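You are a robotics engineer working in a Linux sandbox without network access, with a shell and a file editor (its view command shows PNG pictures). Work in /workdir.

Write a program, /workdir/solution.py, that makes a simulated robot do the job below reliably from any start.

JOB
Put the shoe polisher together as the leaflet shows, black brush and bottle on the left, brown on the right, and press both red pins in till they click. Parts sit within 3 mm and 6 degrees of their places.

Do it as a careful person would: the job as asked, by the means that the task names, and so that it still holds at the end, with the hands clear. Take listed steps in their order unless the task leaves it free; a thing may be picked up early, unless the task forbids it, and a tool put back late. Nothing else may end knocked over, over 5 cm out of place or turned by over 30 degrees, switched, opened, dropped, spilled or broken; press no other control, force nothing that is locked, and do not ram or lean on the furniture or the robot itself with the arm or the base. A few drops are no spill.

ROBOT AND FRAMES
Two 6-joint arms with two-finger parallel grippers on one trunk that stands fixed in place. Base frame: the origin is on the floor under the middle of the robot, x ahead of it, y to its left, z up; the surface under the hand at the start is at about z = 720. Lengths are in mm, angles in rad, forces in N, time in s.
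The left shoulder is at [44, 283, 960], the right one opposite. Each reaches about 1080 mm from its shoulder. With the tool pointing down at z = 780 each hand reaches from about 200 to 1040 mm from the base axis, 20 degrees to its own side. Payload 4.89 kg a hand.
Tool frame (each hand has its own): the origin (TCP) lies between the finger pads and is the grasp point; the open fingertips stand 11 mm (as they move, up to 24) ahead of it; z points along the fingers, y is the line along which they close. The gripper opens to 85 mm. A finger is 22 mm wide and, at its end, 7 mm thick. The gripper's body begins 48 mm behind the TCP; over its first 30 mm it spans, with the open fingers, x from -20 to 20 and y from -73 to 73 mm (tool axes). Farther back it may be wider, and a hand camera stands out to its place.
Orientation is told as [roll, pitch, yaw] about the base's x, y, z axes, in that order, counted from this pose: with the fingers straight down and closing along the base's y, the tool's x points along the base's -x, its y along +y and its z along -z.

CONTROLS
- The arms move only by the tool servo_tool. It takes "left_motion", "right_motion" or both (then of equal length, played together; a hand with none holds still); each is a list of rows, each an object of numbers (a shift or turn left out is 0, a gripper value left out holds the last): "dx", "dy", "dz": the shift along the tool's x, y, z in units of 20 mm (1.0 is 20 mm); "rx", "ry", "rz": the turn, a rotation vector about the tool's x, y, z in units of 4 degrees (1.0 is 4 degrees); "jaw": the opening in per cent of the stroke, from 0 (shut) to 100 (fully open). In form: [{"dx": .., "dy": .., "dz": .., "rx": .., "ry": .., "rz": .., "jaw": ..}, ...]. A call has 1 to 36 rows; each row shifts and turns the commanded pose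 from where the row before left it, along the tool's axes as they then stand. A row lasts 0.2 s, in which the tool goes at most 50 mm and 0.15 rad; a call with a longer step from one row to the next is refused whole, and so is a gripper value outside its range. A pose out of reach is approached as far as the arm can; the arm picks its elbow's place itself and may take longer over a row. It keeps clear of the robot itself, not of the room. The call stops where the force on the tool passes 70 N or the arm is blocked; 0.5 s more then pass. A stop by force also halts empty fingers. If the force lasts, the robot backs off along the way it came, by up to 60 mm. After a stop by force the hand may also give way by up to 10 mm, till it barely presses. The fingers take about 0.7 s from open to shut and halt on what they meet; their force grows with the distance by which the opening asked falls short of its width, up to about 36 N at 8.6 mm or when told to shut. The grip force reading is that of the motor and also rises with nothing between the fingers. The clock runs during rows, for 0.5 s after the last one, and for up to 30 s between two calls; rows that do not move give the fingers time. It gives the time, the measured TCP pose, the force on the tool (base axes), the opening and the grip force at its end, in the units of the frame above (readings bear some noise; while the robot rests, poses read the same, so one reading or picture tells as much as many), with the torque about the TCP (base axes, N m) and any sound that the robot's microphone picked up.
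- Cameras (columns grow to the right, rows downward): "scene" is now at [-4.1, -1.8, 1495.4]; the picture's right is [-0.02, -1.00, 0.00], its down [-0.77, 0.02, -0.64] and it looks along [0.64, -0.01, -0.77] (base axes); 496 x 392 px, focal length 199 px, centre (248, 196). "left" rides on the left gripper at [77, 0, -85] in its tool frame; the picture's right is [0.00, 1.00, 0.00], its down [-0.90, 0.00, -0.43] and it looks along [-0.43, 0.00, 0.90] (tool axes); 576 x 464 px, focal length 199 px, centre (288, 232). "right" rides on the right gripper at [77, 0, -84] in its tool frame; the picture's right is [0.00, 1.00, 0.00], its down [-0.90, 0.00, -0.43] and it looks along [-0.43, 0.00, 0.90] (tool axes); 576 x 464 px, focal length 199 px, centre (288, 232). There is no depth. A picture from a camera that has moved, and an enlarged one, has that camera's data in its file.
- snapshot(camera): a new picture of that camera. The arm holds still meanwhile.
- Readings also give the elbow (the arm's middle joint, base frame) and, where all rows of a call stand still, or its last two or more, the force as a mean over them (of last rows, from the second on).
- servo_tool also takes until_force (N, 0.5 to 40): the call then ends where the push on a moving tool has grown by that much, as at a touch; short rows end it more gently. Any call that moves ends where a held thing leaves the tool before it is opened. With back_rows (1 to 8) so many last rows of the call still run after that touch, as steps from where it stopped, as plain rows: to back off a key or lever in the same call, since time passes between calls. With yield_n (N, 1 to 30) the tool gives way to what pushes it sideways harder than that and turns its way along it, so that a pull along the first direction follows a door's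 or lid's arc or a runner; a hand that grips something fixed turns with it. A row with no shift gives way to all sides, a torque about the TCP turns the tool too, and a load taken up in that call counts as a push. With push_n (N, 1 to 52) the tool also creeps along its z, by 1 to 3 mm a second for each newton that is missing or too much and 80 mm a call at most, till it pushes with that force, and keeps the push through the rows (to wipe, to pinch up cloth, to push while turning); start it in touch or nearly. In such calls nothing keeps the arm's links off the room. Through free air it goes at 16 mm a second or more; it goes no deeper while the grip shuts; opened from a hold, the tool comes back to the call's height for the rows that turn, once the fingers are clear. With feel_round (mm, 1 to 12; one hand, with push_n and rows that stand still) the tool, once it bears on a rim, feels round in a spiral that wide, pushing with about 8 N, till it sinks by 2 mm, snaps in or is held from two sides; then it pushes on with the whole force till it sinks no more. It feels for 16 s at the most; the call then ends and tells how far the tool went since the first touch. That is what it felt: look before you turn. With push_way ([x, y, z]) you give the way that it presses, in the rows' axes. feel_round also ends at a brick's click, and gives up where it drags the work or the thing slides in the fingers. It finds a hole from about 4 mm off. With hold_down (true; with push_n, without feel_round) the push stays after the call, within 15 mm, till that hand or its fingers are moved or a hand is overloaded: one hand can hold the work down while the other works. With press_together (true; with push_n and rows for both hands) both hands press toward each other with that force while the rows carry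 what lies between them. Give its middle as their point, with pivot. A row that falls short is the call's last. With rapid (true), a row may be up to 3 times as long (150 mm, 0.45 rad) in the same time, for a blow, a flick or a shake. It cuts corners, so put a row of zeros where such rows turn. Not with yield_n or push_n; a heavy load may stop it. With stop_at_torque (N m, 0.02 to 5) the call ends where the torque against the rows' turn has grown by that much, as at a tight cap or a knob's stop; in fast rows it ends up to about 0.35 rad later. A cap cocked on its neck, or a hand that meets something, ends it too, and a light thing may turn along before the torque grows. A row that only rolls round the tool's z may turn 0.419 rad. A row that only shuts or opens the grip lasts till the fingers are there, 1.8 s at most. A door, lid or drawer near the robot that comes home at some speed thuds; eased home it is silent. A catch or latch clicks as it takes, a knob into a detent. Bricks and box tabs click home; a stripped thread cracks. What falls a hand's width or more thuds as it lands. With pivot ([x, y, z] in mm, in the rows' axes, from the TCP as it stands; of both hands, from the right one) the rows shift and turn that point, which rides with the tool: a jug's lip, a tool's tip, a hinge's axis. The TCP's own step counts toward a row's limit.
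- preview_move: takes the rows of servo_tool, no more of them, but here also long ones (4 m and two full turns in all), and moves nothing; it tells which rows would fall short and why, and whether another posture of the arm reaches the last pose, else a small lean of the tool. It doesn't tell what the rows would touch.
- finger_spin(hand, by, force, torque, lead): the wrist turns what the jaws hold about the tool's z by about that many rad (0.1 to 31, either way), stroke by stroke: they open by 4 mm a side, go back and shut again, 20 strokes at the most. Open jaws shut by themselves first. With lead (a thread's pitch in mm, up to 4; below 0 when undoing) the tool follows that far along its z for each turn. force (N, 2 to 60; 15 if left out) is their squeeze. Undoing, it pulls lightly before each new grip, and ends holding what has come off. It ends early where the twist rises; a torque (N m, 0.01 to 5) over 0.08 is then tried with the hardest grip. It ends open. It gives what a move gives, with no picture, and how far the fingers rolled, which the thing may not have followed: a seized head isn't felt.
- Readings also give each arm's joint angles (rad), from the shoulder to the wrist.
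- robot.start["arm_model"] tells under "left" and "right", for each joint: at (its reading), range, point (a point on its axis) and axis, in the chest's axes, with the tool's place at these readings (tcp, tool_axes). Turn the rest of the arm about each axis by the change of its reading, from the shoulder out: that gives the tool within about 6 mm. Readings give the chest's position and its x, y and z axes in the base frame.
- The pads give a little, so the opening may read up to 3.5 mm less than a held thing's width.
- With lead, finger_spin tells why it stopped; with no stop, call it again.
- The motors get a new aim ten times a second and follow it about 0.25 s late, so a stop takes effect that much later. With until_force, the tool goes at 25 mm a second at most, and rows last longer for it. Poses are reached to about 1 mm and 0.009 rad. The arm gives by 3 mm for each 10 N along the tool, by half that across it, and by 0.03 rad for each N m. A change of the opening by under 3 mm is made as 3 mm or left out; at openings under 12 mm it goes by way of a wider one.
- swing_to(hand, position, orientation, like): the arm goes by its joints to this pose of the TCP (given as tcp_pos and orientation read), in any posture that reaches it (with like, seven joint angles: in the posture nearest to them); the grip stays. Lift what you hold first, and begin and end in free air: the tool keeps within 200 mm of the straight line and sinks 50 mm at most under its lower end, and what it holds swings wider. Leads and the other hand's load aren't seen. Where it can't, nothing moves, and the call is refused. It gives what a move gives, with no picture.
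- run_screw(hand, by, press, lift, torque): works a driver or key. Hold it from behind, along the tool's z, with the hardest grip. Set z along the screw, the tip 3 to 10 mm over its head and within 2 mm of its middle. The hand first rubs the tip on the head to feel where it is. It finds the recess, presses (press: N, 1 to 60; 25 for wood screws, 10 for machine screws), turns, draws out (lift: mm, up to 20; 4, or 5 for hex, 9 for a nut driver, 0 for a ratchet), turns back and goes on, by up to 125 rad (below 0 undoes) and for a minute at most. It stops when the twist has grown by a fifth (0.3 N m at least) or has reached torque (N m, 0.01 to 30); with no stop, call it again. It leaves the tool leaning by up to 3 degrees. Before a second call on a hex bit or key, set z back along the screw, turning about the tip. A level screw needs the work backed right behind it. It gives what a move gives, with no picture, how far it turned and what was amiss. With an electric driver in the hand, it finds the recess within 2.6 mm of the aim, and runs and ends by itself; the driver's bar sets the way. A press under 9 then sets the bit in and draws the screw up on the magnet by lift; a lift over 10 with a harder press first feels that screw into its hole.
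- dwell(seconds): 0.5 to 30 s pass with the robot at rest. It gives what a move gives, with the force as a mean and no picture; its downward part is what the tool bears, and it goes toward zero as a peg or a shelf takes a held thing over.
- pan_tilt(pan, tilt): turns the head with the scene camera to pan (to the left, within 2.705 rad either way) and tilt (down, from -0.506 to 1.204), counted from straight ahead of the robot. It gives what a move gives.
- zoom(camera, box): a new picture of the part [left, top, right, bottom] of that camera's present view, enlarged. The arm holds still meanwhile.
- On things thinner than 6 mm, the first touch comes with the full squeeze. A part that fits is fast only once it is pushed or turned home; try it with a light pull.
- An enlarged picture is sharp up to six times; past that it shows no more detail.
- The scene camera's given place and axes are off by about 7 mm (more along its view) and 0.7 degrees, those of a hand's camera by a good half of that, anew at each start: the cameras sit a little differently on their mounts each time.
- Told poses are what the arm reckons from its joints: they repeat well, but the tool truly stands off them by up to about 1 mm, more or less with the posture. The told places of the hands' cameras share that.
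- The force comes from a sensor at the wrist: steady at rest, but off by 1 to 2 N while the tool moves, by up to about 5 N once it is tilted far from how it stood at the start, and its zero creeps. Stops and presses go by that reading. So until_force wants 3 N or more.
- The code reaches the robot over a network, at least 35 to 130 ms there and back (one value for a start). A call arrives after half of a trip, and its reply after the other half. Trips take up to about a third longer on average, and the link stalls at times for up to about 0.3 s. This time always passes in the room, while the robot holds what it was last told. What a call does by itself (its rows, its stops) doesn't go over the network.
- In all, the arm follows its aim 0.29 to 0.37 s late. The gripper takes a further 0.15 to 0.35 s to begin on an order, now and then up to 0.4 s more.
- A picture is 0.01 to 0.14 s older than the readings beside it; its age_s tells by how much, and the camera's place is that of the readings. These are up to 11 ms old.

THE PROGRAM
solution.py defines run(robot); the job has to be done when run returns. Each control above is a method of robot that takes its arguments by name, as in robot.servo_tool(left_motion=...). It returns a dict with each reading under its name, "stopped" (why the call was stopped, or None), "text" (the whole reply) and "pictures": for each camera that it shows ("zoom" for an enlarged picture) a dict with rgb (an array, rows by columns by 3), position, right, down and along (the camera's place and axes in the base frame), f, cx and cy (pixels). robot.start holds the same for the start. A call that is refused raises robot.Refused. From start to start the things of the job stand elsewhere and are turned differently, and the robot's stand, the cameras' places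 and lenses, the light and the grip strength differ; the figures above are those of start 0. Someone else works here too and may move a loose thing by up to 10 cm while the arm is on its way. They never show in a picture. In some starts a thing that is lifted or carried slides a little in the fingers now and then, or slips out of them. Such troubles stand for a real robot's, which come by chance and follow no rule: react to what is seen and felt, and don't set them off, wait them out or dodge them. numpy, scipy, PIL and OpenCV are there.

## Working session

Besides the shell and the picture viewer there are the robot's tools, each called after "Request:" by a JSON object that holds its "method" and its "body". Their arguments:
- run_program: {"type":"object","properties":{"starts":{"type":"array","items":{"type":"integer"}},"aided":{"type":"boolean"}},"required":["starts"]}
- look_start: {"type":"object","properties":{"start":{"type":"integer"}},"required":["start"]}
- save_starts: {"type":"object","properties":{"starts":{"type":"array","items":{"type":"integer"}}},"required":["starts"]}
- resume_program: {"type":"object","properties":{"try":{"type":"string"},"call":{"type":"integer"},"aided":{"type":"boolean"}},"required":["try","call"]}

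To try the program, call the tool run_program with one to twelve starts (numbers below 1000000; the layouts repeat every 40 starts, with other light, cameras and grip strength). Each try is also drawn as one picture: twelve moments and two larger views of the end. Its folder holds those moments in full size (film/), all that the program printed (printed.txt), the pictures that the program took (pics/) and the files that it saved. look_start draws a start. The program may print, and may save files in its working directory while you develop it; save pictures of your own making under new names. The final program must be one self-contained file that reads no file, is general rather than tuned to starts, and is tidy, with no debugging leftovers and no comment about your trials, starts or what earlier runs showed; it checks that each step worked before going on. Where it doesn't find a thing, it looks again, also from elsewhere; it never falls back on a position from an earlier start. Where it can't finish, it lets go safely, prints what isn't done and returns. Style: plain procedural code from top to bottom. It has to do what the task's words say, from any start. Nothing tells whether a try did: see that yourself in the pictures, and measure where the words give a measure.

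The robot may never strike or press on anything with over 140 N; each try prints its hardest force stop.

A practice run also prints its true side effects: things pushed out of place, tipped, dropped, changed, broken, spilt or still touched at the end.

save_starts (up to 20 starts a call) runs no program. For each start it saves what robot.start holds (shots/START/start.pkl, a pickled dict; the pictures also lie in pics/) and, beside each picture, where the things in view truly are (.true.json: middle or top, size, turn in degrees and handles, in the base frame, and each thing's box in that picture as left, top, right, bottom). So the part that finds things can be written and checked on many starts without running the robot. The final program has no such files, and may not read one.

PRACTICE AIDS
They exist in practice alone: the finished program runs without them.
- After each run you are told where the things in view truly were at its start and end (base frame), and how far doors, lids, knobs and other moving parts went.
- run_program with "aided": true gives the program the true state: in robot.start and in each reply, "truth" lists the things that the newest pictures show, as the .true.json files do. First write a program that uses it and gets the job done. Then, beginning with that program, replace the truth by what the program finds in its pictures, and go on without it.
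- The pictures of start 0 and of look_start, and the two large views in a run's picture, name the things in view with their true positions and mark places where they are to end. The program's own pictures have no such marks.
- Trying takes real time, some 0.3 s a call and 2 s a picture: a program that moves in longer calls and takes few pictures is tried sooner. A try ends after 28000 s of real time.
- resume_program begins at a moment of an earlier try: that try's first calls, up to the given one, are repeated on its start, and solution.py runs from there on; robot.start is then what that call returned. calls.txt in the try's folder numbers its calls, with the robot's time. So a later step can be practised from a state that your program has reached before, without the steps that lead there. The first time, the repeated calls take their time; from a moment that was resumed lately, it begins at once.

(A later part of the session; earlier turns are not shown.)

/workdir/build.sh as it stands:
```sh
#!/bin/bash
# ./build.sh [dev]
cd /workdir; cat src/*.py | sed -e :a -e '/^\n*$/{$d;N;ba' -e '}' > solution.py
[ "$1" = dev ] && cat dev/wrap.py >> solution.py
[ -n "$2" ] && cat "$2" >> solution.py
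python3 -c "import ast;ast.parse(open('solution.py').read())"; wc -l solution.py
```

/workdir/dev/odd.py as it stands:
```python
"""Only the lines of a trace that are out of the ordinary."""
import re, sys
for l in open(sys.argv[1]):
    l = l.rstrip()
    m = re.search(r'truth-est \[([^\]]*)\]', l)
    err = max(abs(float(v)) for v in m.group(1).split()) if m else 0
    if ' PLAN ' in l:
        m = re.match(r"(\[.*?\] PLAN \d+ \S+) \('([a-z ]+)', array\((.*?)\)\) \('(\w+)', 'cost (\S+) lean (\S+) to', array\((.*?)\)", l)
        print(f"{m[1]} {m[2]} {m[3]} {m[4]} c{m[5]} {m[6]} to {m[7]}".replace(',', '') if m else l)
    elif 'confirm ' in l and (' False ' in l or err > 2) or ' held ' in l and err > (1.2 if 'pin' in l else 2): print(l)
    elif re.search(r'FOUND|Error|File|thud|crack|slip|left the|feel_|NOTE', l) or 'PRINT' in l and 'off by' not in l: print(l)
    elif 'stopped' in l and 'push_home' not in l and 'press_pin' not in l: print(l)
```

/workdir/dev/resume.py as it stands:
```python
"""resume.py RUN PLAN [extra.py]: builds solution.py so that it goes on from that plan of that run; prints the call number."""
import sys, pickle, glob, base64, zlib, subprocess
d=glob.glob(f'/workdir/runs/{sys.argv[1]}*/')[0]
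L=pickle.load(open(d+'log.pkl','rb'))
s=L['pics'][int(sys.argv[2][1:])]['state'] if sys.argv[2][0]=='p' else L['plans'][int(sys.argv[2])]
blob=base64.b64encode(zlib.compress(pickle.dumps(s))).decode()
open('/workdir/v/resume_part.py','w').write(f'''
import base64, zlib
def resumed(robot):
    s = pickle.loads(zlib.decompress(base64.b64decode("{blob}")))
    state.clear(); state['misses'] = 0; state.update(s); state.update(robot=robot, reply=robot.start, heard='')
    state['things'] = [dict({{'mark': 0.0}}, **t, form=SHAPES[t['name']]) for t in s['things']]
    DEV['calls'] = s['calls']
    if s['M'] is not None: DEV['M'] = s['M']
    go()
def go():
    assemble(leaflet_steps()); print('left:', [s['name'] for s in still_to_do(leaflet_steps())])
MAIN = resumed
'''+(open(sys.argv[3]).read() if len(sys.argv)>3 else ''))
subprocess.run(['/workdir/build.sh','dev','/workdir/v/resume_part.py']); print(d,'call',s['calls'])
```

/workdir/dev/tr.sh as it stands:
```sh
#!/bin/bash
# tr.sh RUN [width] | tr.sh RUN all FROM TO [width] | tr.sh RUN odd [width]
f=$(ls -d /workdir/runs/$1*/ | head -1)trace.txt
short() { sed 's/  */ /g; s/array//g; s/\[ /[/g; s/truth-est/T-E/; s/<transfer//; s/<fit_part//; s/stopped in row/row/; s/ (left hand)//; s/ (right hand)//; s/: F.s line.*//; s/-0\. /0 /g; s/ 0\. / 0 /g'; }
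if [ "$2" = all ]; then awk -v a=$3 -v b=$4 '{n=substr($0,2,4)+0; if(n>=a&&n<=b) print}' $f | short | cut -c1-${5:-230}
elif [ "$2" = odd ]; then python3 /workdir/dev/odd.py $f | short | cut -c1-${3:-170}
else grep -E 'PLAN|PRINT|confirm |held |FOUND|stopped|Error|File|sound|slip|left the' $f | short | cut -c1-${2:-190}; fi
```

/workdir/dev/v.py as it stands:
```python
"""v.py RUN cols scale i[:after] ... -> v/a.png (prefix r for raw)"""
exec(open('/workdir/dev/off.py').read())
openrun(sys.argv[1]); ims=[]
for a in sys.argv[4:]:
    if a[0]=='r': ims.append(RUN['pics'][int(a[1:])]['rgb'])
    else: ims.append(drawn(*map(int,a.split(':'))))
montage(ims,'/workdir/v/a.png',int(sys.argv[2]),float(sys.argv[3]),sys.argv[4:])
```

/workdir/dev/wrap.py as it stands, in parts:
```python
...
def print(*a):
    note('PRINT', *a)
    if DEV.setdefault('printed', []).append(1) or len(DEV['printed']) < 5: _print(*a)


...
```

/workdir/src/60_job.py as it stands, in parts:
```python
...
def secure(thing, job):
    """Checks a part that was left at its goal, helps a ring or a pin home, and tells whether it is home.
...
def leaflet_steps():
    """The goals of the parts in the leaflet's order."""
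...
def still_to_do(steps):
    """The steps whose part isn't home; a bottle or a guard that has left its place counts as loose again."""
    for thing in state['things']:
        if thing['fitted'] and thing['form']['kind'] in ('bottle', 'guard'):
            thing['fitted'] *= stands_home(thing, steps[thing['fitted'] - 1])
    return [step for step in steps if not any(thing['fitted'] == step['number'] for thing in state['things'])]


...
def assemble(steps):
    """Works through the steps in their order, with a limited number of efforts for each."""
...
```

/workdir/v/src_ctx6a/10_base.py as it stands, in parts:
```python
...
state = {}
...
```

```bash
cd /workdir && dev/tr.sh 026_start47 all 690 760 200 | grep -v "look \|travel<park"
```

```text
[693 1397.7] watch 0 gu86 bl74 br79 gu84 pi63
[693 1397.7] PLAN 0 0.5s ('pin', ([0. , -166.5, 90.8])) ('right', 'cost 0.7 lean 0/3 to', ([0. , -167.4, 89.8]), 'grip', ([0. , 0 , 21.8]), 30, 26, '')
[694 1402.3] r travel<side_view<approach 15 rows jaw30 p [-64.9 -166.2 211.4] miss [0.1 0.3 -1.2] F [-0.5, 0.2, -0.4] gap 30.0 
[696 1404.2] r travel<approach 5 rows jaw30 p [0.1 -166.3 167.2] miss [0.1 0.2 -0.4] F [-0.3, 0.8, -0.8] gap 30.0 
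[697 1404.2] confirm pin [3, 4] True mark 0.89 [2.3 -168.2 89.6] moved [2.3 -1.7 -1.1] axis [7. -5. 100.] (T-E [0.3 -0.3 1.3] tilt 6)
[698 1405.6] r take<carry_out 1 rows jaw30 p [6.2 -178.1 144. ] miss [0.2 -0.3 0.1] F [-0.2, 0.6, -0.9] gap 30.0 
[699 1407.4] r take<carry_out 5 rows until=6 p [4.2 -177.4 117.1] miss [0 -0.9 0.1] F [-0.2, -0.1, 0.7] gap 30.0 
[700 1408.9] r take<carry_out 4 rows until=6 p [4.4 -176.4 108.3] miss [0.7 -0.3 -0.8] F [0.3, 0.2, -0.1] gap 30.0 
[701 1410.8] r set_jaw<take 4 rows jaw0 p [4.2 -176.3 109.5] miss [0.3 -0.2 0.6] F [-0.5, -0.3, -0.1] gap 13.9 
[702 1412.7] r take<carry_out 6 rows until=20 p [4. -176.1 138.9] miss [0.2 0 -0.1] F [-0.5, 0.1, -0.7] gap 13.9 
[703 1414.5] r travel<line_up<bring_home 5 rows p [-1.1 -177.2 135.8] miss [0.7 -0.4 0.1] F [0.0, 0.9, -0.1] gap 13.9 
[704 1420.5] l travel<go_to_see<peek 26 rows jaw85 p [-177.2 -65.6 219.9] miss [-0.4 0.2 -1.8] F [-1.4, -1.2, -3.1] gap 85.1 
[706 1420.5] held pin change [0.7 1.5 -1.1] [-0.3 -2.1 -0.8] (T-E [0.8 -0.2 1.2] tilt 4)
[709 1429.7] r line_up<bring_home 4 rows p [-0.4 -176. 127.4] miss [-0.3 -0.7 0.5] F [-0.7, 0.2, 0.0] gap 13.9 
[710 1431.8] r push_home<bring_home 10 rows until=6 p [-0.5 -174.6 113.5] miss [-0.4 -0.4 9.6] F [-0.6, 0.8, -0.6] gap 13.9 row 7
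[711 1448.6] r bring_home<carry_out 2 rows push_=6 feel_=2.5 p [-0.8 -175.1 105.5] miss [-0.7 -0.4 -8. ] F [-0.9, 0.0, 1.2] gap 13.5 the right tool went since the first touch: [-0.6, -0.4, -5.9] | row
[711 1448.6] r push_home<bring_home 0 rows until=6 p [-0.8 -175.1 105.5] miss [] F [-0.9, 0.0, 1.2] gap 13.5 the right tool went since the first touch: [-0.6, -0.4, -5.9] | row 2: it sank and bears ag
[712 1449.5] r bring_home<carry_out 1 rows p [-0.8 -175.1 105.6] miss [0 0.1 -1.3] F [0.4, 0.4, -2.8] gap 13.5 
[713 1456.4] l travel<go_to_see<peek 30 rows jaw85 p [-131.1 -167.5 122.9] miss [-1.4 -0.4 0.7] F [-2.2, 0.0, -2.6] gap 85.1 
[715 1456.4] held pin change [-1.3 -0.7 1.1] [3.2 29.2 -0.3] (T-E [0.2 4.4 1.1] tilt 4)
[717 1465.2] r bring_home<carry_out 4 rows p [-1.2 -175.9 135.6] miss [-0.3 0.8 0.1] F [-0.3, 0.0, -0.7] gap 13.5 
[718 1467.3] r travel<line_up<bring_home 7 rows p [-2.7 -185.8 129.7] miss [0.1 -0.3 0.3] F [0.3, 1.2, -0.5] gap 13.5 
[719 1473.7] l travel<go_to_see<peek 28 rows jaw85 p [-100.7 -112.2 180. ] miss [-1.9 -1.2 0.4] F [-1.6, -0.6, -2.7] gap 85.1 
[721 1473.7] held pin change [1.3 0.7 -1.7] [-1.1 -29. -0.1] (T-E [-0.1 -0.4 0.5] tilt 33)
[723 1483.7] r travel<line_up<bring_home 11 rows p [0. -175.8 134.9] miss [-0.4 0.1 0.7] F [-0.1, 0.5, -0.2] gap 13.5 
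[724 1489.7] l travel<go_to_see<peek 26 rows jaw85 p [-178.2 -65.1 222.7] miss [-0.3 0.1 0.3] F [-1.5, -0.5, -2.9] gap 85.1 
[726 1489.7] held pin change [0.3 0.2 -0.2] [-0.9 -0.2 -0.1] (T-E [0.7 0.4 0.3] tilt 5)
[728 1497.7] r line_up<bring_home 4 rows p [0.1 -174.9 126.2] miss [-0.4 0.2 0.2] F [-0.4, 0.2, -0.4] gap 13.5 
[729 1499.8] r push_home<bring_home 9 rows until=6 p [0.5 -175.1 112.7] miss [0.1 -1.1 7.7] F [0.4, -0.7, 0.3] gap 13.5 row 8
[730 1503.7] r bring_home<carry_out 2 rows push_=6 feel_=2.5 p [0.8 -174.5 104.7] miss [0.4 -0.1 -8. ] F [-0.6, 0.0, 0.0] gap 13.5 the right tool went since the first touch: [0.2, 0.3, -7.6] | row 2: 
[730 1503.7] r push_home<bring_home 0 rows until=6 p [0.8 -174.5 104.7] miss [] F [-0.6, 0.0, 0.0] gap 13.5 the right tool went since the first touch: [0.2, 0.3, -7.6] | row 2: it sank and bears again
[731 1504.6] r bring_home<carry_out 1 rows p [0.8 -174.5 105. ] miss [0 0.1 -1. ] F [-0.6, 0.5, -2.2] gap 13.5 
[732 1511.4] l travel<go_to_see<peek 30 rows jaw85 p [-128. -165.8 121. ] miss [1.2 1.2 -1.5] F [-2.2, 0.5, -3.0] gap 85.1 
[734 1511.4] held pin change [-1.4 -0.3 2.9] [0 5.2 0.2] (T-E [0.6 0.1 3.7] tilt 3)
[736 1520.4] r set_jaw<let_go 3 rows jaw26 p [0.6 -174.6 105.5] miss [-0.2 0 -0.1] F [-0.5, -0.5, -1.1] gap 26.4 
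[737 1521.8] r let_go<carry_out 3 rows p [1.5 -174.7 126. ] miss [0.1 0.2 0.5] F [0.2, -0.4, -1.4] gap 26.4 
[738 1523.1] r let_go<carry_out 3 rows p [2.5 -175.5 161.1] miss [0.1 -0.1 0.6] F [0.3, 0.1, -0.2] gap 26.4 
[739 1524.8] r travel<press_pin<secure 5 rows jaw0 p [-0.4 -170.5 157.5] miss [-0.4 0 0.1] F [0.3, 0.7, 0.3] gap 0.0 
[740 1525.7] r press_pin<secure<carry_out 1 rows p [0.1 -170.6 131.1] miss [0.1 -0.1 0.7] F [-0.2, -0.5, -0.6] gap 0.0 
[741 1530.8] r press_pin<secure<carry_out 22 rows until=35 p [0.7 -169.5 111.3] miss [0.7 1. 12.9] F [-4.0, 2.2, 27.1] gap 0.0 heard: snap
[742 1532.3] r press_pin<secure<carry_out 4 rows jaw40 p [0. -171.1 157.2] miss [0. -0.6 -0.2] F [-0.4, 0.3, -1.1] gap 39.9 
[744 1536.6] r travel<go_to_see<peek 16 rows jaw85 p [-115. -168.1 143.7] miss [-0.2 -0.7 -0.4] F [1.3, 1.5, -0.7] gap 85.1 
[745 1536.6] confirm pin [15, 16] True mark 0.80 [0.7 -166.8 79.1] moved [0.7 -0.3 -0.7] axis [1. -1. 100.] (T-E [-0.6 -0.3 0.9] tilt 1)
[749 1540.5] watch 1 gu84 bl74 br81 gu83
[749 1540.5] PRINT left: []
[749 1540.5] NOTE memory 167 MB cpu 6
```

```bash
cd /workdir && cat > v/x.py <<'E'
def go():
    steps = leaflet_steps()[:12]
    pin = min((t for t in state['things'] if t['name'] == 'pin'), key=lambda t: t['pose'][1, 3])
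    print(pin['fitted'], pin['pose'][:3, 3])
    if not secure(pin, {'hand': 'right', 'goal': steps[11], 'kept': False, 'short': 0}):
        pin['fitted'] = 0
    assemble(steps); print('left:', [s['name'] for s in still_to_do(steps)])
E
python3 dev/resume.py 024_start47 p172 v/x.py
```

```text
2262 solution.py
/workdir/runs/024_start47/ call 462
```

Request:
{"method": "resume_program", "body": {"try": "024_start47", "call": 462, "aided": true}}

```text
start 47: the program ran to its end; ended at 1038 s after 46 calls; force stops 0; side effects: none; picture: runs/027_start47/film.png
truly, at the start (base frame, mm): metal flange middle [735.0, 170.0, 747.0], turned 0.0 degrees; black brush wheel middle [845.0, 215.0, 772.0], turned 0.0 degrees; yellow spacer middle [735.0, 270.0, 742.0], turned 180.0 degrees; felt buff middle [845.0, 282.0, 771.0], turned 1.0 degrees; metal flange middle [735.0, 220.0, 747.0], turned 0.0 degrees; green splash guard middle [904.0, -41.0, 732.0], turned -130.0 degrees; black cream bottle middle [566.0, 149.0, 766.0], turned 123.0 degrees; metal flange middle [735.0, -410.0, 747.0], turned 0.0 degrees; brown brush wheel middle [845.0, -455.0, 772.0], turned -5.0 degrees; yellow spacer middle [735.0, -510.0, 742.0], turned 180.0 degrees; felt buff middle [845.0, -522.0, 771.0], turned 1.0 degrees; metal flange middle [735.0, -460.0, 747.0], turned 0.0 degrees; green splash guard middle [847.0, -370.0, 744.0], turned 29.0 degrees; brown cream bottle middle [628.0, -332.0, 766.0], turned 34.0 degrees; red locking pin middle [601.0, 270.0, 736.0], turned 40.0 degrees; red locking pin middle [619.0, -506.0, 736.0], turned 54.0 degrees
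truly, at the end (base frame, mm): black brush wheel middle [750.0, -23.0, 795.0], turned 180.0 degrees; yellow spacer middle [750.0, 0.0, 795.0], turned 180.0 degrees; felt buff middle [750.0, 19.0, 795.0], turned 180.0 degrees; metal flange middle [750.0, 34.0, 795.0], turned 180.0 degrees; green splash guard middle [904.0, -41.0, 732.0], turned -130.0 degrees; black cream bottle middle [566.0, 149.0, 766.0], turned 123.0 degrees; metal flange middle [750.0, -198.0, 795.0], turned 0.0 degrees; brown brush wheel middle [750.0, -217.0, 795.0], turned 0.0 degrees; yellow spacer middle [750.0, -240.0, 795.0], turned 0.0 degrees; felt buff middle [750.0, -259.0, 795.0], turned 180.0 degrees; green splash guard middle [605.0, -195.0, 736.0], turned -1.0 degrees; brown cream bottle middle [628.0, -332.0, 766.0], turned 34.0 degrees; red locking pin middle [750.0, 46.0, 799.0], turned 148.0 degrees; red locking pin middle [750.0, -287.0, 799.0], turned -136.0 degrees
12 [   0.  -166.5   92. ]
left: []
```

```bash
cd /workdir && dev/tr.sh 027_start47 all 460 510 200 | grep -v "look \|travel<park"; timeout 100 python3 dev/v.py 027_start47 3 0.7 0 1 5 6 11 12 2>&1 | tail -2
```

```text
[462 948.4] PRINT 12 [0. -166.5 92. ]
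[464 952.6] r travel<go_to_see<peek 16 rows jaw85 p [-114.5 -167.3 156.1] miss [0.2 0.1 -0.1] F [0.9, 1.6, -0.4] gap 85.1 
[465 952.6] confirm pin [0, 1] True mark 0.80 [-3.2 -163.6 93.9] moved [-3.2 2.9 2. ] axis [-10. 9. 99.] (T-E [0.3 -0.4 1. ] tilt 10)
[466 956.8] r travel<push_ring<secure 16 rows jaw22 p [0 -183.5 139.2] miss [0 0.4 -0.5] F [-0.4, 1.0, -0.3] gap 22.1 
[467 959.7] r push_ring<secure<go 11 rows until=6 p [0.4 -183.6 84.1] miss [0.4 0.3 -0.6] F [0.2, 1.2, -0.4] gap 22.1 
[468 961.8] r push_ring<secure<go 6 rows until=10 p [0.5 -174.5 84.3] miss [0.5 -4.6 -0.4] F [-0.6, -1.5, -0.1] gap 22.1 row 6
[469 963.5] r push_ring<secure<go 5 rows p [0.1 -179.7 138.8] miss [0.1 0.8 -0.9] F [0.1, 1.0, -0.7] gap 22.1 
[469 963.5] NOTE push_ring True ['flange'] secure<go<resumed
[469 963.5] NOTE secure False ['pin'] go<resumed<_run_code
[473 967.6] watch 0 gu85 bl72 br73 pi55 gu86
[473 967.6] PLAN 0 0.5s ('pin', ([-3.2, -163.6, 93.9])) ('right', 'cost 0.9 lean 8/3 to', ([0. , -167.4, 89.8]), 'grip', ([-7. , 0 , 19.8]), 22, 26, '')
[474 972.5] r travel<side_view<approach 16 rows jaw22 p [-78.9 -143.1 206.1] miss [0.3 0 0.6] F [-0.4, 0.2, 0.0] gap 22.1 
[476 974.4] r travel<approach 5 rows jaw22 p [-11.7 -164.4 169.3] miss [0.5 -1.1 0.7] F [-0.5, 0.7, -0.3] gap 22.1 
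[477 974.4] confirm pin [5, 6] True mark 0.81 [-3.5 -163.8 94.3] moved [-0.3 -0.2 0.3] axis [-13. 11. 98.] (T-E [0.2 0 0.6] tilt 10)
[478 975.8] r take<carry_out 1 rows jaw22 p [-12.4 -164.2 148.6] miss [0.2 0.1 -0.2] F [-0.1, 0.2, 0.3] gap 22.1 
[479 977.6] r take<carry_out 5 rows until=6 p [-8.8 -167.2 122.6] miss [0.2 0.2 0.4] F [0.2, 0.5, -0.2] gap 22.1 
[480 979.1] r take<carry_out 4 rows until=6 p [-7.3 -168.2 115.1] miss [0.6 0.1 0.7] F [-0.2, 0.6, 0.0] gap 22.1 
[481 981.2] r set_jaw<take 4 rows jaw0 p [-7.3 -168.2 115.1] miss [0.5 0.1 0.5] F [0.0, 0.6, -0.2] gap 13.9 
[482 983.1] r take<carry_out 6 rows until=20 p [-7.8 -168.1 144.6] miss [0.1 0.2 0 ] F [0.0, 1.2, -0.3] gap 13.9 
[483 984.7] r travel<line_up<bring_home 4 rows p [-1.2 -176.8 135.8] miss [0.6 -0.3 -0.1] F [0.0, 1.0, -0.5] gap 13.9 
[484 990.7] l travel<go_to_see<peek 26 rows jaw85 p [-175.3 -65.9 222.6] miss [1.6 -0.2 1. ] F [-1.1, 0.1, -3.0] gap 85.1 
[486 990.7] held pin change [0. 1.3 -0.2] [1. -1.3 -0.7] (T-E [0.5 0.2 0 ] tilt 3)
[488 998.7] r line_up<bring_home 4 rows p [0.5 -176.2 127.7] miss [0.5 -0.2 -0.1] F [0.3, 0.8, -0.1] gap 13.9 
[489 1001.2] r push_home<bring_home 9 rows until=6 p [0 -175.4 107.4] miss [0 -0.5 0.6] F [-0.3, 0.4, 1.5] gap 13.9 
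[490 1002.1] r bring_home<carry_out 1 rows p [0 -175.4 107.3] miss [0 -0.5 0.1] F [-0.1, 0.3, 1.9] gap 13.9 
[491 1008.8] l travel<go_to_see<peek 29 rows jaw85 p [-204.5 -167.4 194.2] miss [0.7 -0.7 1. ] F [-1.9, 0.7, -2.1] gap 85.1 
[493 1008.8] held pin change [-3.1 -0.4 5.7] [-0.3 3.7 0.3] (T-E [-0.7 -2.3 5.7] tilt 2)
[495 1017.4] r set_jaw<let_go 3 rows jaw26 p [0.1 -175.4 106.9] miss [0.1 -0.5 -0.3] F [0.0, -0.1, -0.1] gap 26.4 
[496 1018.8] r let_go<carry_out 3 rows p [-0.2 -176.5 127.4] miss [-0.7 -0.9 0.2] F [-0.4, 0.9, 0.1] gap 26.4 
[497 1020.3] r let_go<carry_out 4 rows p [1.1 -177.4 162. ] miss [0 -0.3 -0.2] F [-0.3, 0.7, -0.7] gap 26.4 
[498 1022.0] r travel<press_pin<secure 5 rows jaw0 p [0.5 -170.5 157.1] miss [0.5 0 -0.3] F [-0.7, -0.3, -0.1] gap 0.0 
[499 1022.9] r press_pin<secure<carry_out 1 rows p [-0.1 -170.5 130.4] miss [-0.1 0 0 ] F [-0.2, 0.2, 0.0] gap 0.0 
[500 1028.0] r press_pin<secure<carry_out 22 rows until=35 p [0.9 -169.8 111. ] miss [0.9 0.7 12.6] F [-5.0, 2.7, 29.5] gap 0.0 heard: snap
[501 1029.6] r press_pin<secure<carry_out 4 rows jaw40 p [-0.1 -171.1 156.8] miss [-0.1 -0.6 -0.6] F [-0.3, 0.5, -0.2] gap 39.9 
[503 1033.8] r travel<go_to_see<peek 16 rows jaw85 p [-115.1 -167.3 143.6] miss [-0.3 0.1 -0.5] F [0.9, 1.5, 0.1] gap 84.8 
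[504 1033.8] confirm pin [11, 12] True mark 0.80 [0.3 -166.6 79.4] moved [0.3 -0.1 -0.4] axis [1. 0 100.] (T-E [-0.2 -0.4 0.6] tilt 1)
[508 1037.7] watch 1 gu85 bl76 br72 gu84
[508 1037.7] PRINT left: []
[508 1037.7] NOTE memory 169 MB cpu 4
```

```bash
cd /workdir && ./build.sh dev && rm -rf v/src_ctx7a && cp -r src v/src_ctx7a && df -h /workdir | tail -1 && du -sh runs
```

```text
2243 solution.py
/dev/vda        252G  9.0G   73G  12% /
7.5G	runs
```

Request:
{"method": "run_program", "body": {"starts": [52,59,84,81,53,54,57,58], "aided": true}}

```text
start 52: the program ran to its end; ended at 1214 s after 621 calls; force stops 0; side effects: none; picture: runs/028_start52/film.png
truly, at the start (base frame, mm): metal flange middle [585.0, 220.0, 747.0], turned 0.0 degrees; black brush wheel middle [695.0, 265.0, 772.0], turned 0.0 degrees; yellow spacer middle [585.0, 320.0, 742.0], turned 180.0 degrees; felt buff middle [695.0, 332.0, 771.0], turned 1.0 degrees; metal flange middle [585.0, 270.0, 747.0], turned 0.0 degrees; green splash guard middle [831.0, 9.0, 752.0], turned 90.0 degrees; black cream bottle middle [536.0, 175.0, 766.0], turned 27.0 degrees; metal flange middle [585.0, -360.0, 747.0], turned 0.0 degrees; brown brush wheel middle [695.0, -405.0, 772.0], turned 0.0 degrees; yellow spacer middle [585.0, -460.0, 742.0], turned 180.0 degrees; felt buff middle [695.0, -472.0, 771.0], turned 1.0 degrees; metal flange middle [585.0, -410.0, 747.0], turned 0.0 degrees; green splash guard middle [783.0, -283.0, 734.0], turned 29.0 degrees; brown cream bottle middle [473.0, -313.0, 766.0], turned -34.0 degrees; red locking pin middle [554.0, 354.0, 736.0], turned -6.0 degrees; red locking pin middle [547.0, -342.0, 736.0], turned 29.0 degrees
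truly, at the end (base frame, mm): metal flange middle [600.0, 8.0, 795.0], turned 180.0 degrees; black brush wheel middle [600.0, 27.0, 795.0], turned 0.0 degrees; yellow spacer middle [600.0, 50.0, 795.0], turned 180.0 degrees; felt buff middle [600.0, 69.0, 795.0], turned 180.0 degrees; metal flange middle [600.0, 84.0, 795.0], turned 0.0 degrees; green splash guard middle [636.0, 46.0, 803.0], turned -90.0 degrees; black cream bottle middle [600.0, -42.0, 844.0], turned 20.0 degrees; metal flange middle [600.0, -148.0, 795.0], turned 180.0 degrees; brown brush wheel middle [600.0, -167.0, 795.0], turned 0.0 degrees; yellow spacer middle [600.0, -190.0, 795.0], turned 180.0 degrees; felt buff middle [600.0, -209.0, 795.0], turned 180.0 degrees; metal flange middle [600.0, -224.0, 795.0], turned 0.0 degrees; green splash guard middle [636.0, -186.0, 803.0], turned -90.0 degrees; brown cream bottle middle [599.0, -99.0, 844.0], turned -31.0 degrees; red locking pin middle [600.0, 96.0, 799.0], turned 104.0 degrees; red locking pin middle [600.0, -237.0, 799.0], turned -118.0 degrees
The brown bottle slipped out of the fingers.

start 59: the program ran to its end; ended at 1221 s after 605 calls; force stops 0; side effects: none; picture: runs/028_start59/film.png
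truly, at the start (base frame, mm): metal flange middle [785.0, 270.0, 747.0], turned 0.0 degrees; black brush wheel middle [895.0, 315.0, 772.0], turned 0.0 degrees; yellow spacer middle [785.0, 370.0, 742.0], turned 180.0 degrees; felt buff middle [895.0, 382.0, 771.0], turned 2.0 degrees; metal flange middle [785.0, 320.0, 747.0], turned 0.0 degrees; green splash guard middle [987.0, 66.0, 731.0], turned 107.0 degrees; black cream bottle middle [671.0, 186.0, 766.0], turned -163.0 degrees; metal flange middle [785.0, -310.0, 747.0], turned 0.0 degrees; brown brush wheel middle [895.0, -355.0, 772.0], turned 0.0 degrees; yellow spacer middle [785.0, -410.0, 742.0], turned 180.0 degrees; felt buff middle [895.0, -422.0, 771.0], turned 2.0 degrees; metal flange middle [785.0, -360.0, 747.0], turned 0.0 degrees; green splash guard middle [919.0, -263.0, 789.0], turned -90.0 degrees; brown cream bottle middle [663.0, -288.0, 766.0], turned -97.0 degrees; red locking pin middle [643.0, 250.0, 736.0], turned 90.0 degrees; red locking pin middle [669.0, -427.0, 736.0], turned -33.0 degrees
truly, at the end (base frame, mm): metal flange middle [800.0, 58.0, 795.0], turned 180.0 degrees; black brush wheel middle [800.0, 77.0, 795.0], turned 180.0 degrees; yellow spacer middle [800.0, 100.0, 795.0], turned 180.0 degrees; felt buff middle [800.0, 119.0, 795.0], turned 180.0 degrees; metal flange middle [800.0, 134.0, 795.0], turned 180.0 degrees; green splash guard middle [836.0, 96.0, 803.0], turned -90.0 degrees; black cream bottle middle [801.0, 9.0, 844.0], turned -160.0 degrees; metal flange middle [800.0, -98.0, 795.0], turned 180.0 degrees; brown brush wheel middle [800.0, -117.0, 795.0], turned 180.0 degrees; yellow spacer middle [800.0, -140.0, 795.0], turned 180.0 degrees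; felt buff middle [800.0, -159.0, 795.0], turned 180.0 degrees; metal flange middle [800.0, -174.0, 795.0], turned 180.0 degrees; green splash guard middle [836.0, -136.0, 803.0], turned -90.0 degrees; brown cream bottle middle [800.0, -49.0, 844.0], turned -91.0 degrees; red locking pin middle [800.0, 146.0, 799.0], turned 105.0 degrees; red locking pin middle [800.0, -187.0, 799.0], turned -104.0 degrees

start 84: the program ran to its end; ended at 1251 s after 632 calls; force stops 0; side effects: none; picture: runs/028_start84/film.png
truly, at the start (base frame, mm): metal flange middle [585.0, 320.0, 747.0], turned 0.0 degrees; black brush wheel middle [695.0, 365.0, 772.0], turned 0.0 degrees; yellow spacer middle [585.0, 420.0, 742.0], turned 180.0 degrees; felt buff middle [695.0, 432.0, 771.0], turned 0.0 degrees; metal flange middle [585.0, 370.0, 747.0], turned 0.0 degrees; green splash guard middle [624.0, 272.0, 736.0], turned -75.0 degrees; black cream bottle middle [448.0, 237.0, 766.0], turned 75.0 degrees; metal flange middle [585.0, -262.0, 748.0], turned 90.0 degrees; brown brush wheel middle [695.0, -305.0, 772.0], turned 0.0 degrees; yellow spacer middle [585.0, -360.0, 742.0], turned 180.0 degrees; felt buff middle [695.0, -372.0, 771.0], turned 0.0 degrees; metal flange middle [585.0, -310.0, 747.0], turned 0.0 degrees; green splash guard middle [639.0, -211.0, 750.0], turned -76.0 degrees; brown cream bottle middle [526.0, -246.0, 766.0], turned -4.0 degrees; red locking pin middle [411.0, 348.0, 736.0], turned -81.0 degrees; red locking pin middle [537.0, -354.0, 736.0], turned 40.0 degrees
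truly, at the end (base frame, mm): metal flange middle [600.0, 108.0, 795.0], turned -180.0 degrees; black brush wheel middle [600.0, 127.0, 795.0], turned 180.0 degrees; yellow spacer middle [600.0, 150.0, 795.0], turned -180.0 degrees; felt buff middle [600.0, 169.0, 795.0], turned 180.0 degrees; metal flange middle [600.0, 184.0, 795.0], turned 0.0 degrees; green splash guard middle [636.0, 146.0, 803.0], turned -90.0 degrees; black cream bottle middle [600.0, 60.0, 844.0], turned 77.0 degrees; metal flange middle [600.0, -48.0, 795.0], turned 180.0 degrees; brown brush wheel middle [600.0, -67.0, 795.0], turned 180.0 degrees; yellow spacer middle [600.0, -90.0, 795.0], turned 0.0 degrees; felt buff middle [600.0, -109.0, 795.0], turned 0.0 degrees; metal flange middle [600.0, -124.0, 795.0], turned -180.0 degrees; green splash guard middle [636.0, -86.0, 803.0], turned -90.0 degrees; brown cream bottle middle [601.0, 2.0, 844.0], turned 2.0 degrees; red locking pin middle [600.0, 196.0, 799.0], turned 135.0 degrees; red locking pin middle [600.0, -137.0, 799.0], turned 13.0 degrees
The black brush slipped out of the fingers.

start 81: the program ran to its end; ended at 1180 s after 570 calls; force stops 0; side effects: none; picture: runs/028_start81/film.png
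truly, at the start (base frame, mm): metal flange middle [685.0, 320.0, 747.0], turned 0.0 degrees; black brush wheel middle [795.0, 365.0, 772.0], turned 0.0 degrees; yellow spacer middle [685.0, 420.0, 742.0], turned 180.0 degrees; felt buff middle [795.0, 432.0, 771.0], turned 1.0 degrees; metal flange middle [685.0, 370.0, 747.0], turned 0.0 degrees; green splash guard middle [541.0, 320.0, 731.0], turned -72.0 degrees; black cream bottle middle [560.0, 209.0, 766.0], turned -65.0 degrees; metal flange middle [685.0, -260.0, 747.0], turned 0.0 degrees; brown brush wheel middle [795.0, -305.0, 772.0], turned 0.0 degrees; yellow spacer middle [685.0, -360.0, 742.0], turned 180.0 degrees; felt buff middle [795.0, -372.0, 771.0], turned 1.0 degrees; metal flange middle [685.0, -310.0, 747.0], turned 0.0 degrees; green splash guard middle [858.0, -109.0, 736.0], turned 12.0 degrees; brown cream bottle middle [573.0, -291.0, 766.0], turned -145.0 degrees; red locking pin middle [598.0, 258.0, 736.0], turned 119.0 degrees; red locking pin middle [586.0, -357.0, 736.0], turned 47.0 degrees
truly, at the end (base frame, mm): metal flange middle [700.0, 108.0, 795.0], turned 180.0 degrees; black brush wheel middle [700.0, 127.0, 795.0], turned 180.0 degrees; yellow spacer middle [700.0, 150.0, 795.0], turned 180.0 degrees; felt buff middle [700.0, 169.0, 795.0], turned 180.0 degrees; metal flange middle [700.0, 184.0, 795.0], turned 180.0 degrees; green splash guard middle [736.0, 146.0, 803.0], turned -90.0 degrees; black cream bottle middle [700.0, 59.0, 844.0], turned -64.0 degrees; metal flange middle [700.0, -48.0, 795.0], turned 180.0 degrees; brown brush wheel middle [700.0, -67.0, 795.0], turned 0.0 degrees; yellow spacer middle [700.0, -90.0, 795.0], turned 180.0 degrees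; felt buff middle [700.0, -109.0, 795.0], turned 180.0 degrees; metal flange middle [700.0, -124.0, 795.0], turned 180.0 degrees; green splash guard middle [736.0, -86.0, 803.0], turned -90.0 degrees; brown cream bottle middle [701.0, 2.0, 844.0], turned -146.0 degrees; red locking pin middle [700.0, 197.0, 799.0], turned 105.0 degrees; red locking pin middle [700.0, -136.0, 799.0], turned -106.0 degrees

start 53: the program ran to its end; ended at 1202 s after 595 calls; force stops 0; side effects: none; picture: runs/028_start53/film.png
truly, at the start (base frame, mm): metal flange middle [585.0, 170.0, 747.0], turned 0.0 degrees; black brush wheel middle [695.0, 215.0, 772.0], turned 0.0 degrees; yellow spacer middle [585.0, 270.0, 742.0], turned 180.0 degrees; felt buff middle [695.0, 282.0, 771.0], turned 1.0 degrees; metal flange middle [585.0, 220.0, 747.0], turned 0.0 degrees; green splash guard middle [741.0, 73.0, 732.0], turned -83.0 degrees; black cream bottle middle [431.0, 115.0, 766.0], turned -147.0 degrees; metal flange middle [585.0, -410.0, 747.0], turned 0.0 degrees; brown brush wheel middle [695.0, -455.0, 772.0], turned 0.0 degrees; yellow spacer middle [585.0, -510.0, 742.0], turned 180.0 degrees; felt buff middle [695.0, -522.0, 771.0], turned 1.0 degrees; metal flange middle [585.0, -460.0, 747.0], turned 0.0 degrees; green splash guard middle [719.0, -363.0, 789.0], turned -90.0 degrees; brown cream bottle middle [459.0, -274.0, 766.0], turned 4.0 degrees; red locking pin middle [469.0, 203.0, 736.0], turned 56.0 degrees; red locking pin middle [462.0, -466.0, 736.0], turned 38.0 degrees
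truly, at the end (base frame, mm): metal flange middle [600.0, -42.0, 795.0], turned 0.0 degrees; black brush wheel middle [600.0, -23.0, 795.0], turned 180.0 degrees; yellow spacer middle [600.0, 0.0, 795.0], turned 180.0 degrees; felt buff middle [600.0, 19.0, 795.0], turned 0.0 degrees; metal flange middle [600.0, 34.0, 795.0], turned 0.0 degrees; green splash guard middle [636.0, -4.0, 803.0], turned -90.0 degrees; black cream bottle middle [600.0, -92.0, 844.0], turned -159.0 degrees; metal flange middle [600.0, -198.0, 795.0], turned -180.0 degrees; brown brush wheel middle [600.0, -217.0, 795.0], turned 180.0 degrees; yellow spacer middle [600.0, -240.0, 795.0], turned -180.0 degrees; felt buff middle [600.0, -259.0, 795.0], turned -180.0 degrees; metal flange middle [600.0, -274.0, 795.0], turned -180.0 degrees; green splash guard middle [636.0, -236.0, 803.0], turned -90.0 degrees; brown cream bottle middle [601.0, -149.0, 844.0], turned 0.0 degrees; red locking pin middle [600.0, 46.0, 799.0], turned 89.0 degrees; red locking pin middle [600.0, -287.0, 799.0], turned -76.0 degrees

start 54: the program ran to its end; ended at 1196 s after 599 calls; force stops 0; side effects: none; picture: runs/028_start54/film.png
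truly, at the start (base frame, mm): metal flange middle [785.0, 370.0, 747.0], turned 0.0 degrees; black brush wheel middle [895.0, 415.0, 772.0], turned 0.0 degrees; yellow spacer middle [785.0, 470.0, 742.0], turned 180.0 degrees; felt buff middle [895.0, 482.0, 771.0], turned 2.0 degrees; metal flange middle [785.0, 420.0, 747.0], turned 0.0 degrees; green splash guard middle [651.0, 100.0, 736.0], turned 27.0 degrees; black cream bottle middle [755.0, 303.0, 766.0], turned 85.0 degrees; metal flange middle [785.0, -210.0, 747.0], turned 0.0 degrees; brown brush wheel middle [895.0, -255.0, 772.0], turned 0.0 degrees; yellow spacer middle [785.0, -310.0, 742.0], turned 180.0 degrees; felt buff middle [895.0, -322.0, 771.0], turned 2.0 degrees; metal flange middle [785.0, -260.0, 747.0], turned 0.0 degrees; green splash guard middle [953.0, -127.0, 745.0], turned 9.0 degrees; brown cream bottle middle [740.0, -174.0, 766.0], turned -93.0 degrees; red locking pin middle [729.0, 378.0, 736.0], turned -136.0 degrees; red locking pin middle [683.0, -251.0, 736.0], turned 149.0 degrees
truly, at the end (base frame, mm): metal flange middle [800.0, 158.0, 795.0], turned 0.0 degrees; black brush wheel middle [800.0, 177.0, 795.0], turned 0.0 degrees; yellow spacer middle [800.0, 200.0, 795.0], turned 180.0 degrees; felt buff middle [800.0, 219.0, 795.0], turned 180.0 degrees; metal flange middle [800.0, 234.0, 795.0], turned 180.0 degrees; green splash guard middle [836.0, 196.0, 803.0], turned -90.0 degrees; black cream bottle middle [800.0, 108.0, 844.0], turned 90.0 degrees; metal flange middle [800.0, 2.0, 795.0], turned 180.0 degrees; brown brush wheel middle [800.0, -17.0, 795.0], turned 180.0 degrees; yellow spacer middle [800.0, -40.0, 795.0], turned 0.0 degrees; felt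 buff middle [800.0, -59.0, 795.0], turned 0.0 degrees; metal flange middle [800.0, -74.0, 795.0], turned -180.0 degrees; green splash guard middle [836.0, -36.0, 803.0], turned -90.0 degrees; brown cream bottle middle [800.0, 51.0, 844.0], turned -93.0 degrees; red locking pin middle [800.0, 246.0, 799.0], turned 45.0 degrees; red locking pin middle [800.0, -87.0, 799.0], turned -76.0 degrees

start 57: the program ran to its end; ended at 1079 s after 538 calls; force stops 0; side effects: none; picture: runs/028_start57/film.png
truly, at the start (base frame, mm): metal flange middle [635.0, 270.0, 747.0], turned 0.0 degrees; black brush wheel middle [745.0, 315.0, 772.0], turned 0.0 degrees; yellow spacer middle [635.0, 370.0, 742.0], turned 180.0 degrees; felt buff middle [745.0, 382.0, 771.0], turned 0.0 degrees; metal flange middle [635.0, 320.0, 747.0], turned 0.0 degrees; green splash guard middle [779.0, 164.0, 738.0], turned -114.0 degrees; black cream bottle middle [470.0, 321.0, 766.0], turned -86.0 degrees; metal flange middle [635.0, -310.0, 747.0], turned 0.0 degrees; brown brush wheel middle [745.0, -355.0, 772.0], turned 0.0 degrees; yellow spacer middle [635.0, -410.0, 742.0], turned 180.0 degrees; felt buff middle [745.0, -422.0, 771.0], turned 0.0 degrees; metal flange middle [635.0, -360.0, 747.0], turned 0.0 degrees; green splash guard middle [769.0, -263.0, 789.0], turned -90.0 degrees; brown cream bottle middle [528.0, -167.0, 766.0], turned 97.0 degrees; red locking pin middle [585.0, 393.0, 736.0], turned -61.0 degrees; red locking pin middle [511.0, -332.0, 736.0], turned -24.0 degrees
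truly, at the end (base frame, mm): metal flange middle [650.0, 58.0, 795.0], turned 180.0 degrees; black brush wheel middle [650.0, 77.0, 795.0], turned 180.0 degrees; yellow spacer middle [650.0, 100.0, 795.0], turned 0.0 degrees; felt buff middle [650.0, 119.0, 795.0], turned 180.0 degrees; metal flange middle [650.0, 134.0, 795.0], turned 0.0 degrees; green splash guard middle [686.0, 96.0, 803.0], turned -90.0 degrees; black cream bottle middle [650.0, 8.0, 844.0], turned -84.0 degrees; metal flange middle [650.0, -98.0, 795.0], turned 180.0 degrees; brown brush wheel middle [650.0, -117.0, 795.0], turned 180.0 degrees; yellow spacer middle [650.0, -140.0, 795.0], turned 0.0 degrees; felt buff middle [650.0, -159.0, 795.0], turned 0.0 degrees; metal flange middle [650.0, -174.0, 795.0], turned 180.0 degrees; green splash guard middle [686.0, -136.0, 803.0], turned -90.0 degrees; brown cream bottle middle [651.0, -49.0, 844.0], turned 99.0 degrees; red locking pin middle [650.0, 146.0, 799.0], turned 151.0 degrees; red locking pin middle [650.0, -187.0, 799.0], turned -121.0 degrees

start 58: the program ran to its end; ended at 1468 s after 738 calls; force stops 0; side effects: none; picture: runs/028_start58/film.png
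truly, at the start (base frame, mm): metal flange middle [635.0, 170.0, 747.0], turned 0.0 degrees; black brush wheel middle [745.0, 215.0, 772.0], turned 0.0 degrees; yellow spacer middle [635.0, 270.0, 742.0], turned 180.0 degrees; felt buff middle [745.0, 282.0, 771.0], turned 2.0 degrees; metal flange middle [635.0, 220.0, 747.0], turned 0.0 degrees; green splash guard middle [789.0, -88.0, 739.0], turned -127.0 degrees; black cream bottle middle [480.0, 63.0, 766.0], turned 156.0 degrees; metal flange middle [635.0, -410.0, 747.0], turned 0.0 degrees; brown brush wheel middle [745.0, -455.0, 772.0], turned 0.0 degrees; yellow spacer middle [635.0, -510.0, 742.0], turned 180.0 degrees; felt buff middle [745.0, -522.0, 771.0], turned 2.0 degrees; metal flange middle [635.0, -460.0, 747.0], turned 0.0 degrees; green splash guard middle [763.0, -359.0, 739.0], turned -175.0 degrees; brown cream bottle middle [527.0, -413.0, 766.0], turned 1.0 degrees; red locking pin middle [547.0, 252.0, 736.0], turned 98.0 degrees; red locking pin middle [588.0, -470.0, 736.0], turned 83.0 degrees
truly, at the end (base frame, mm): metal flange middle [650.0, -42.0, 795.0], turned 180.0 degrees; black brush wheel middle [650.0, -23.0, 794.0], turned 0.0 degrees; yellow spacer middle [650.0, 0.0, 795.0], turned 180.0 degrees; felt buff middle [650.0, 19.0, 795.0], turned 180.0 degrees; metal flange middle [650.0, 34.0, 795.0], turned -180.0 degrees; green splash guard middle [686.0, -4.0, 803.0], turned -90.0 degrees; black cream bottle middle [651.0, -92.0, 844.0], turned 152.0 degrees; metal flange middle [650.0, -198.0, 795.0], turned 180.0 degrees; brown brush wheel middle [650.0, -217.0, 795.0], turned 0.0 degrees; yellow spacer middle [650.0, -240.0, 795.0], turned 0.0 degrees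; felt buff middle [650.0, -259.0, 795.0], turned 180.0 degrees; metal flange middle [650.0, -274.0, 795.0], turned 180.0 degrees; green splash guard middle [686.0, -236.0, 803.0], turned -90.0 degrees; brown cream bottle middle [651.0, -149.0, 844.0], turned 7.0 degrees; red locking pin middle [650.0, 46.0, 799.0], turned 131.0 degrees; red locking pin middle [650.0, -287.0, 799.0], turned -72.0 degrees
```

```bash
cd /workdir; ls runs/028_start52 | head -20; cat dev/odd.py; for s in 52 59 84 81; do echo "=== $s"; dev/tr.sh 028_start$s odd 150 | grep -v "feel_height\|NOTE calib\|PLAN.* c[01]\.\|PLAN.*c-0\|PLAN.*pin.* c2" ; done
```

```text
calls.txt
film
film.png
log.pkl
pics
pics.bin
printed.txt
solution.py
trace.txt
"""Only the lines of a trace that are out of the ordinary."""
import re, sys
for l in open(sys.argv[1]):
    l = l.rstrip()
    m = re.search(r'truth-est \[([^\]]*)\]', l)
    err = max(abs(float(v)) for v in m.group(1).split()) if m else 0
    if ' PLAN ' in l:
        m = re.match(r"(\[.*?\] PLAN \d+ \S+) \('([a-z ]+)', array\((.*?)\)\) \('(\w+)', 'cost (\S+) lean (\S+) to', array\((.*?)\)", l)
        print(f"{m[1]} {m[2]} {m[3]} {m[4]} c{m[5]} {m[6]} to {m[7]}".replace(',', '') if m else l)
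    elif 'confirm ' in l and (' False ' in l or err > 2) or ' held ' in l and err > (1.2 if 'pin' in l else 2): print(l)
    elif re.search(r'FOUND|Error|File|thud|crack|slip|left the|feel_|NOTE', l) or 'PRINT' in l and 'off by' not in l: print(l)
    elif 'stopped' in l and 'push_home' not in l and 'press_pin' not in l: print(l)
=== 52
[58 98.2] FOUND 49.1s missing {'post': 1}
[341 697.5] l bring_home<carry_out 2 rows push_=6 feel_=2.5 p [-11. 186.8 92.9] miss [0. 0.8 -7.9] F [-2.3, -0.9, -0.1] gap 13.6 the left tool went si
[465 929.2] PRINT The brown bottle slipped out of the fingers.
[465 929.2] NOTE forget None ['brown bottle'] transfer<carry_out<assemble
[469 933.3] NOTE search 0
[479 952.8] FOUND 0.7s missing {}
[582 1141.7] NOTE look again guard [-139.3 240.4 7.5] 0.00 transfer<carry_out<assemble
[621 1214.2] NOTE memory 378 MB cpu 126
=== 59
[59 102.8] FOUND 51.8s missing {'post': 1, 'stand': 1}
[360 741.2] r bring_home<carry_out 2 rows push_=6 feel_=2.5 p [-9.1 -185.5 98.8] miss [-0.3 -0.2 -7.8] F [0.0, -1.0, 2.8] gap 13.6 the right tool went
[534 1078.3] PLAN 16 4.2s guard [185.7 86.5 2. ] left c2.4 11/15 to [-140. 90. 7.7]
[545 1102.1] NOTE look again guard [186.7 86.5 1.4] 0.00 transfer<carry_out<assemble
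[553 1114.3] PLAN 17 7.2s guard [187.9 85.6 1.4] left c4.7 10/15 to [-20. 390. 7.7]
[605 1220.3] NOTE memory 365 MB cpu 126
=== 84
[57 98.5] FOUND 49.1s missing {'post': 1, 'stand': 1}
[172 348.4] PRINT The black brush slipped out of the fingers.
[172 348.4] NOTE forget None ['black brush'] transfer<carry_out<assemble
[176 352.1] NOTE search 0
[187 376.6] FOUND 4.7s missing {}
[414 825.3] confirm pin [150, 151] False mark 0.45 [-57.2 -391. 6.7] moved [0. 0 0.] axis [63. -78. -4.] (T-E [-93.5 0.2 -0.1] tilt 90)
[414 825.3] NOTE forget None ['pin'] approach<carry_out
[418 830.0] NOTE search 0
[429 852.4] FOUND 1.4s missing {}
[496 982.2] held pin change [0.9 0.3 1.3] [-1. 0.7 0.8] (T-E [0.3 -0.8 1.9] tilt 4)
[632 1250.9] NOTE memory 383 MB cpu 135
=== 81
[58 101.8] FOUND 53.1s missing {'post': 1, 'stand': 1}
[350 734.6] held pin change [1.1 0.4 0.3] [-0.2 -0.7 -0.3] (T-E [0. 0.4 1.5] tilt 4)
[484 999.7] PLAN 15 0.1s guard [157.9 -138.9 6.5] right c2.0 54/10 to [38. -116. 74.]
[553 1150.4] l bring_home<carry_out 2 rows push_=10.0 feel_=4 p [32.5 114.4 149.7] miss [0.7 -1. -15.4] F [-2.4, 1.0, 1.7] gap 35.9 the left tool went
[570 1179.8] NOTE memory 375 MB cpu 124
```

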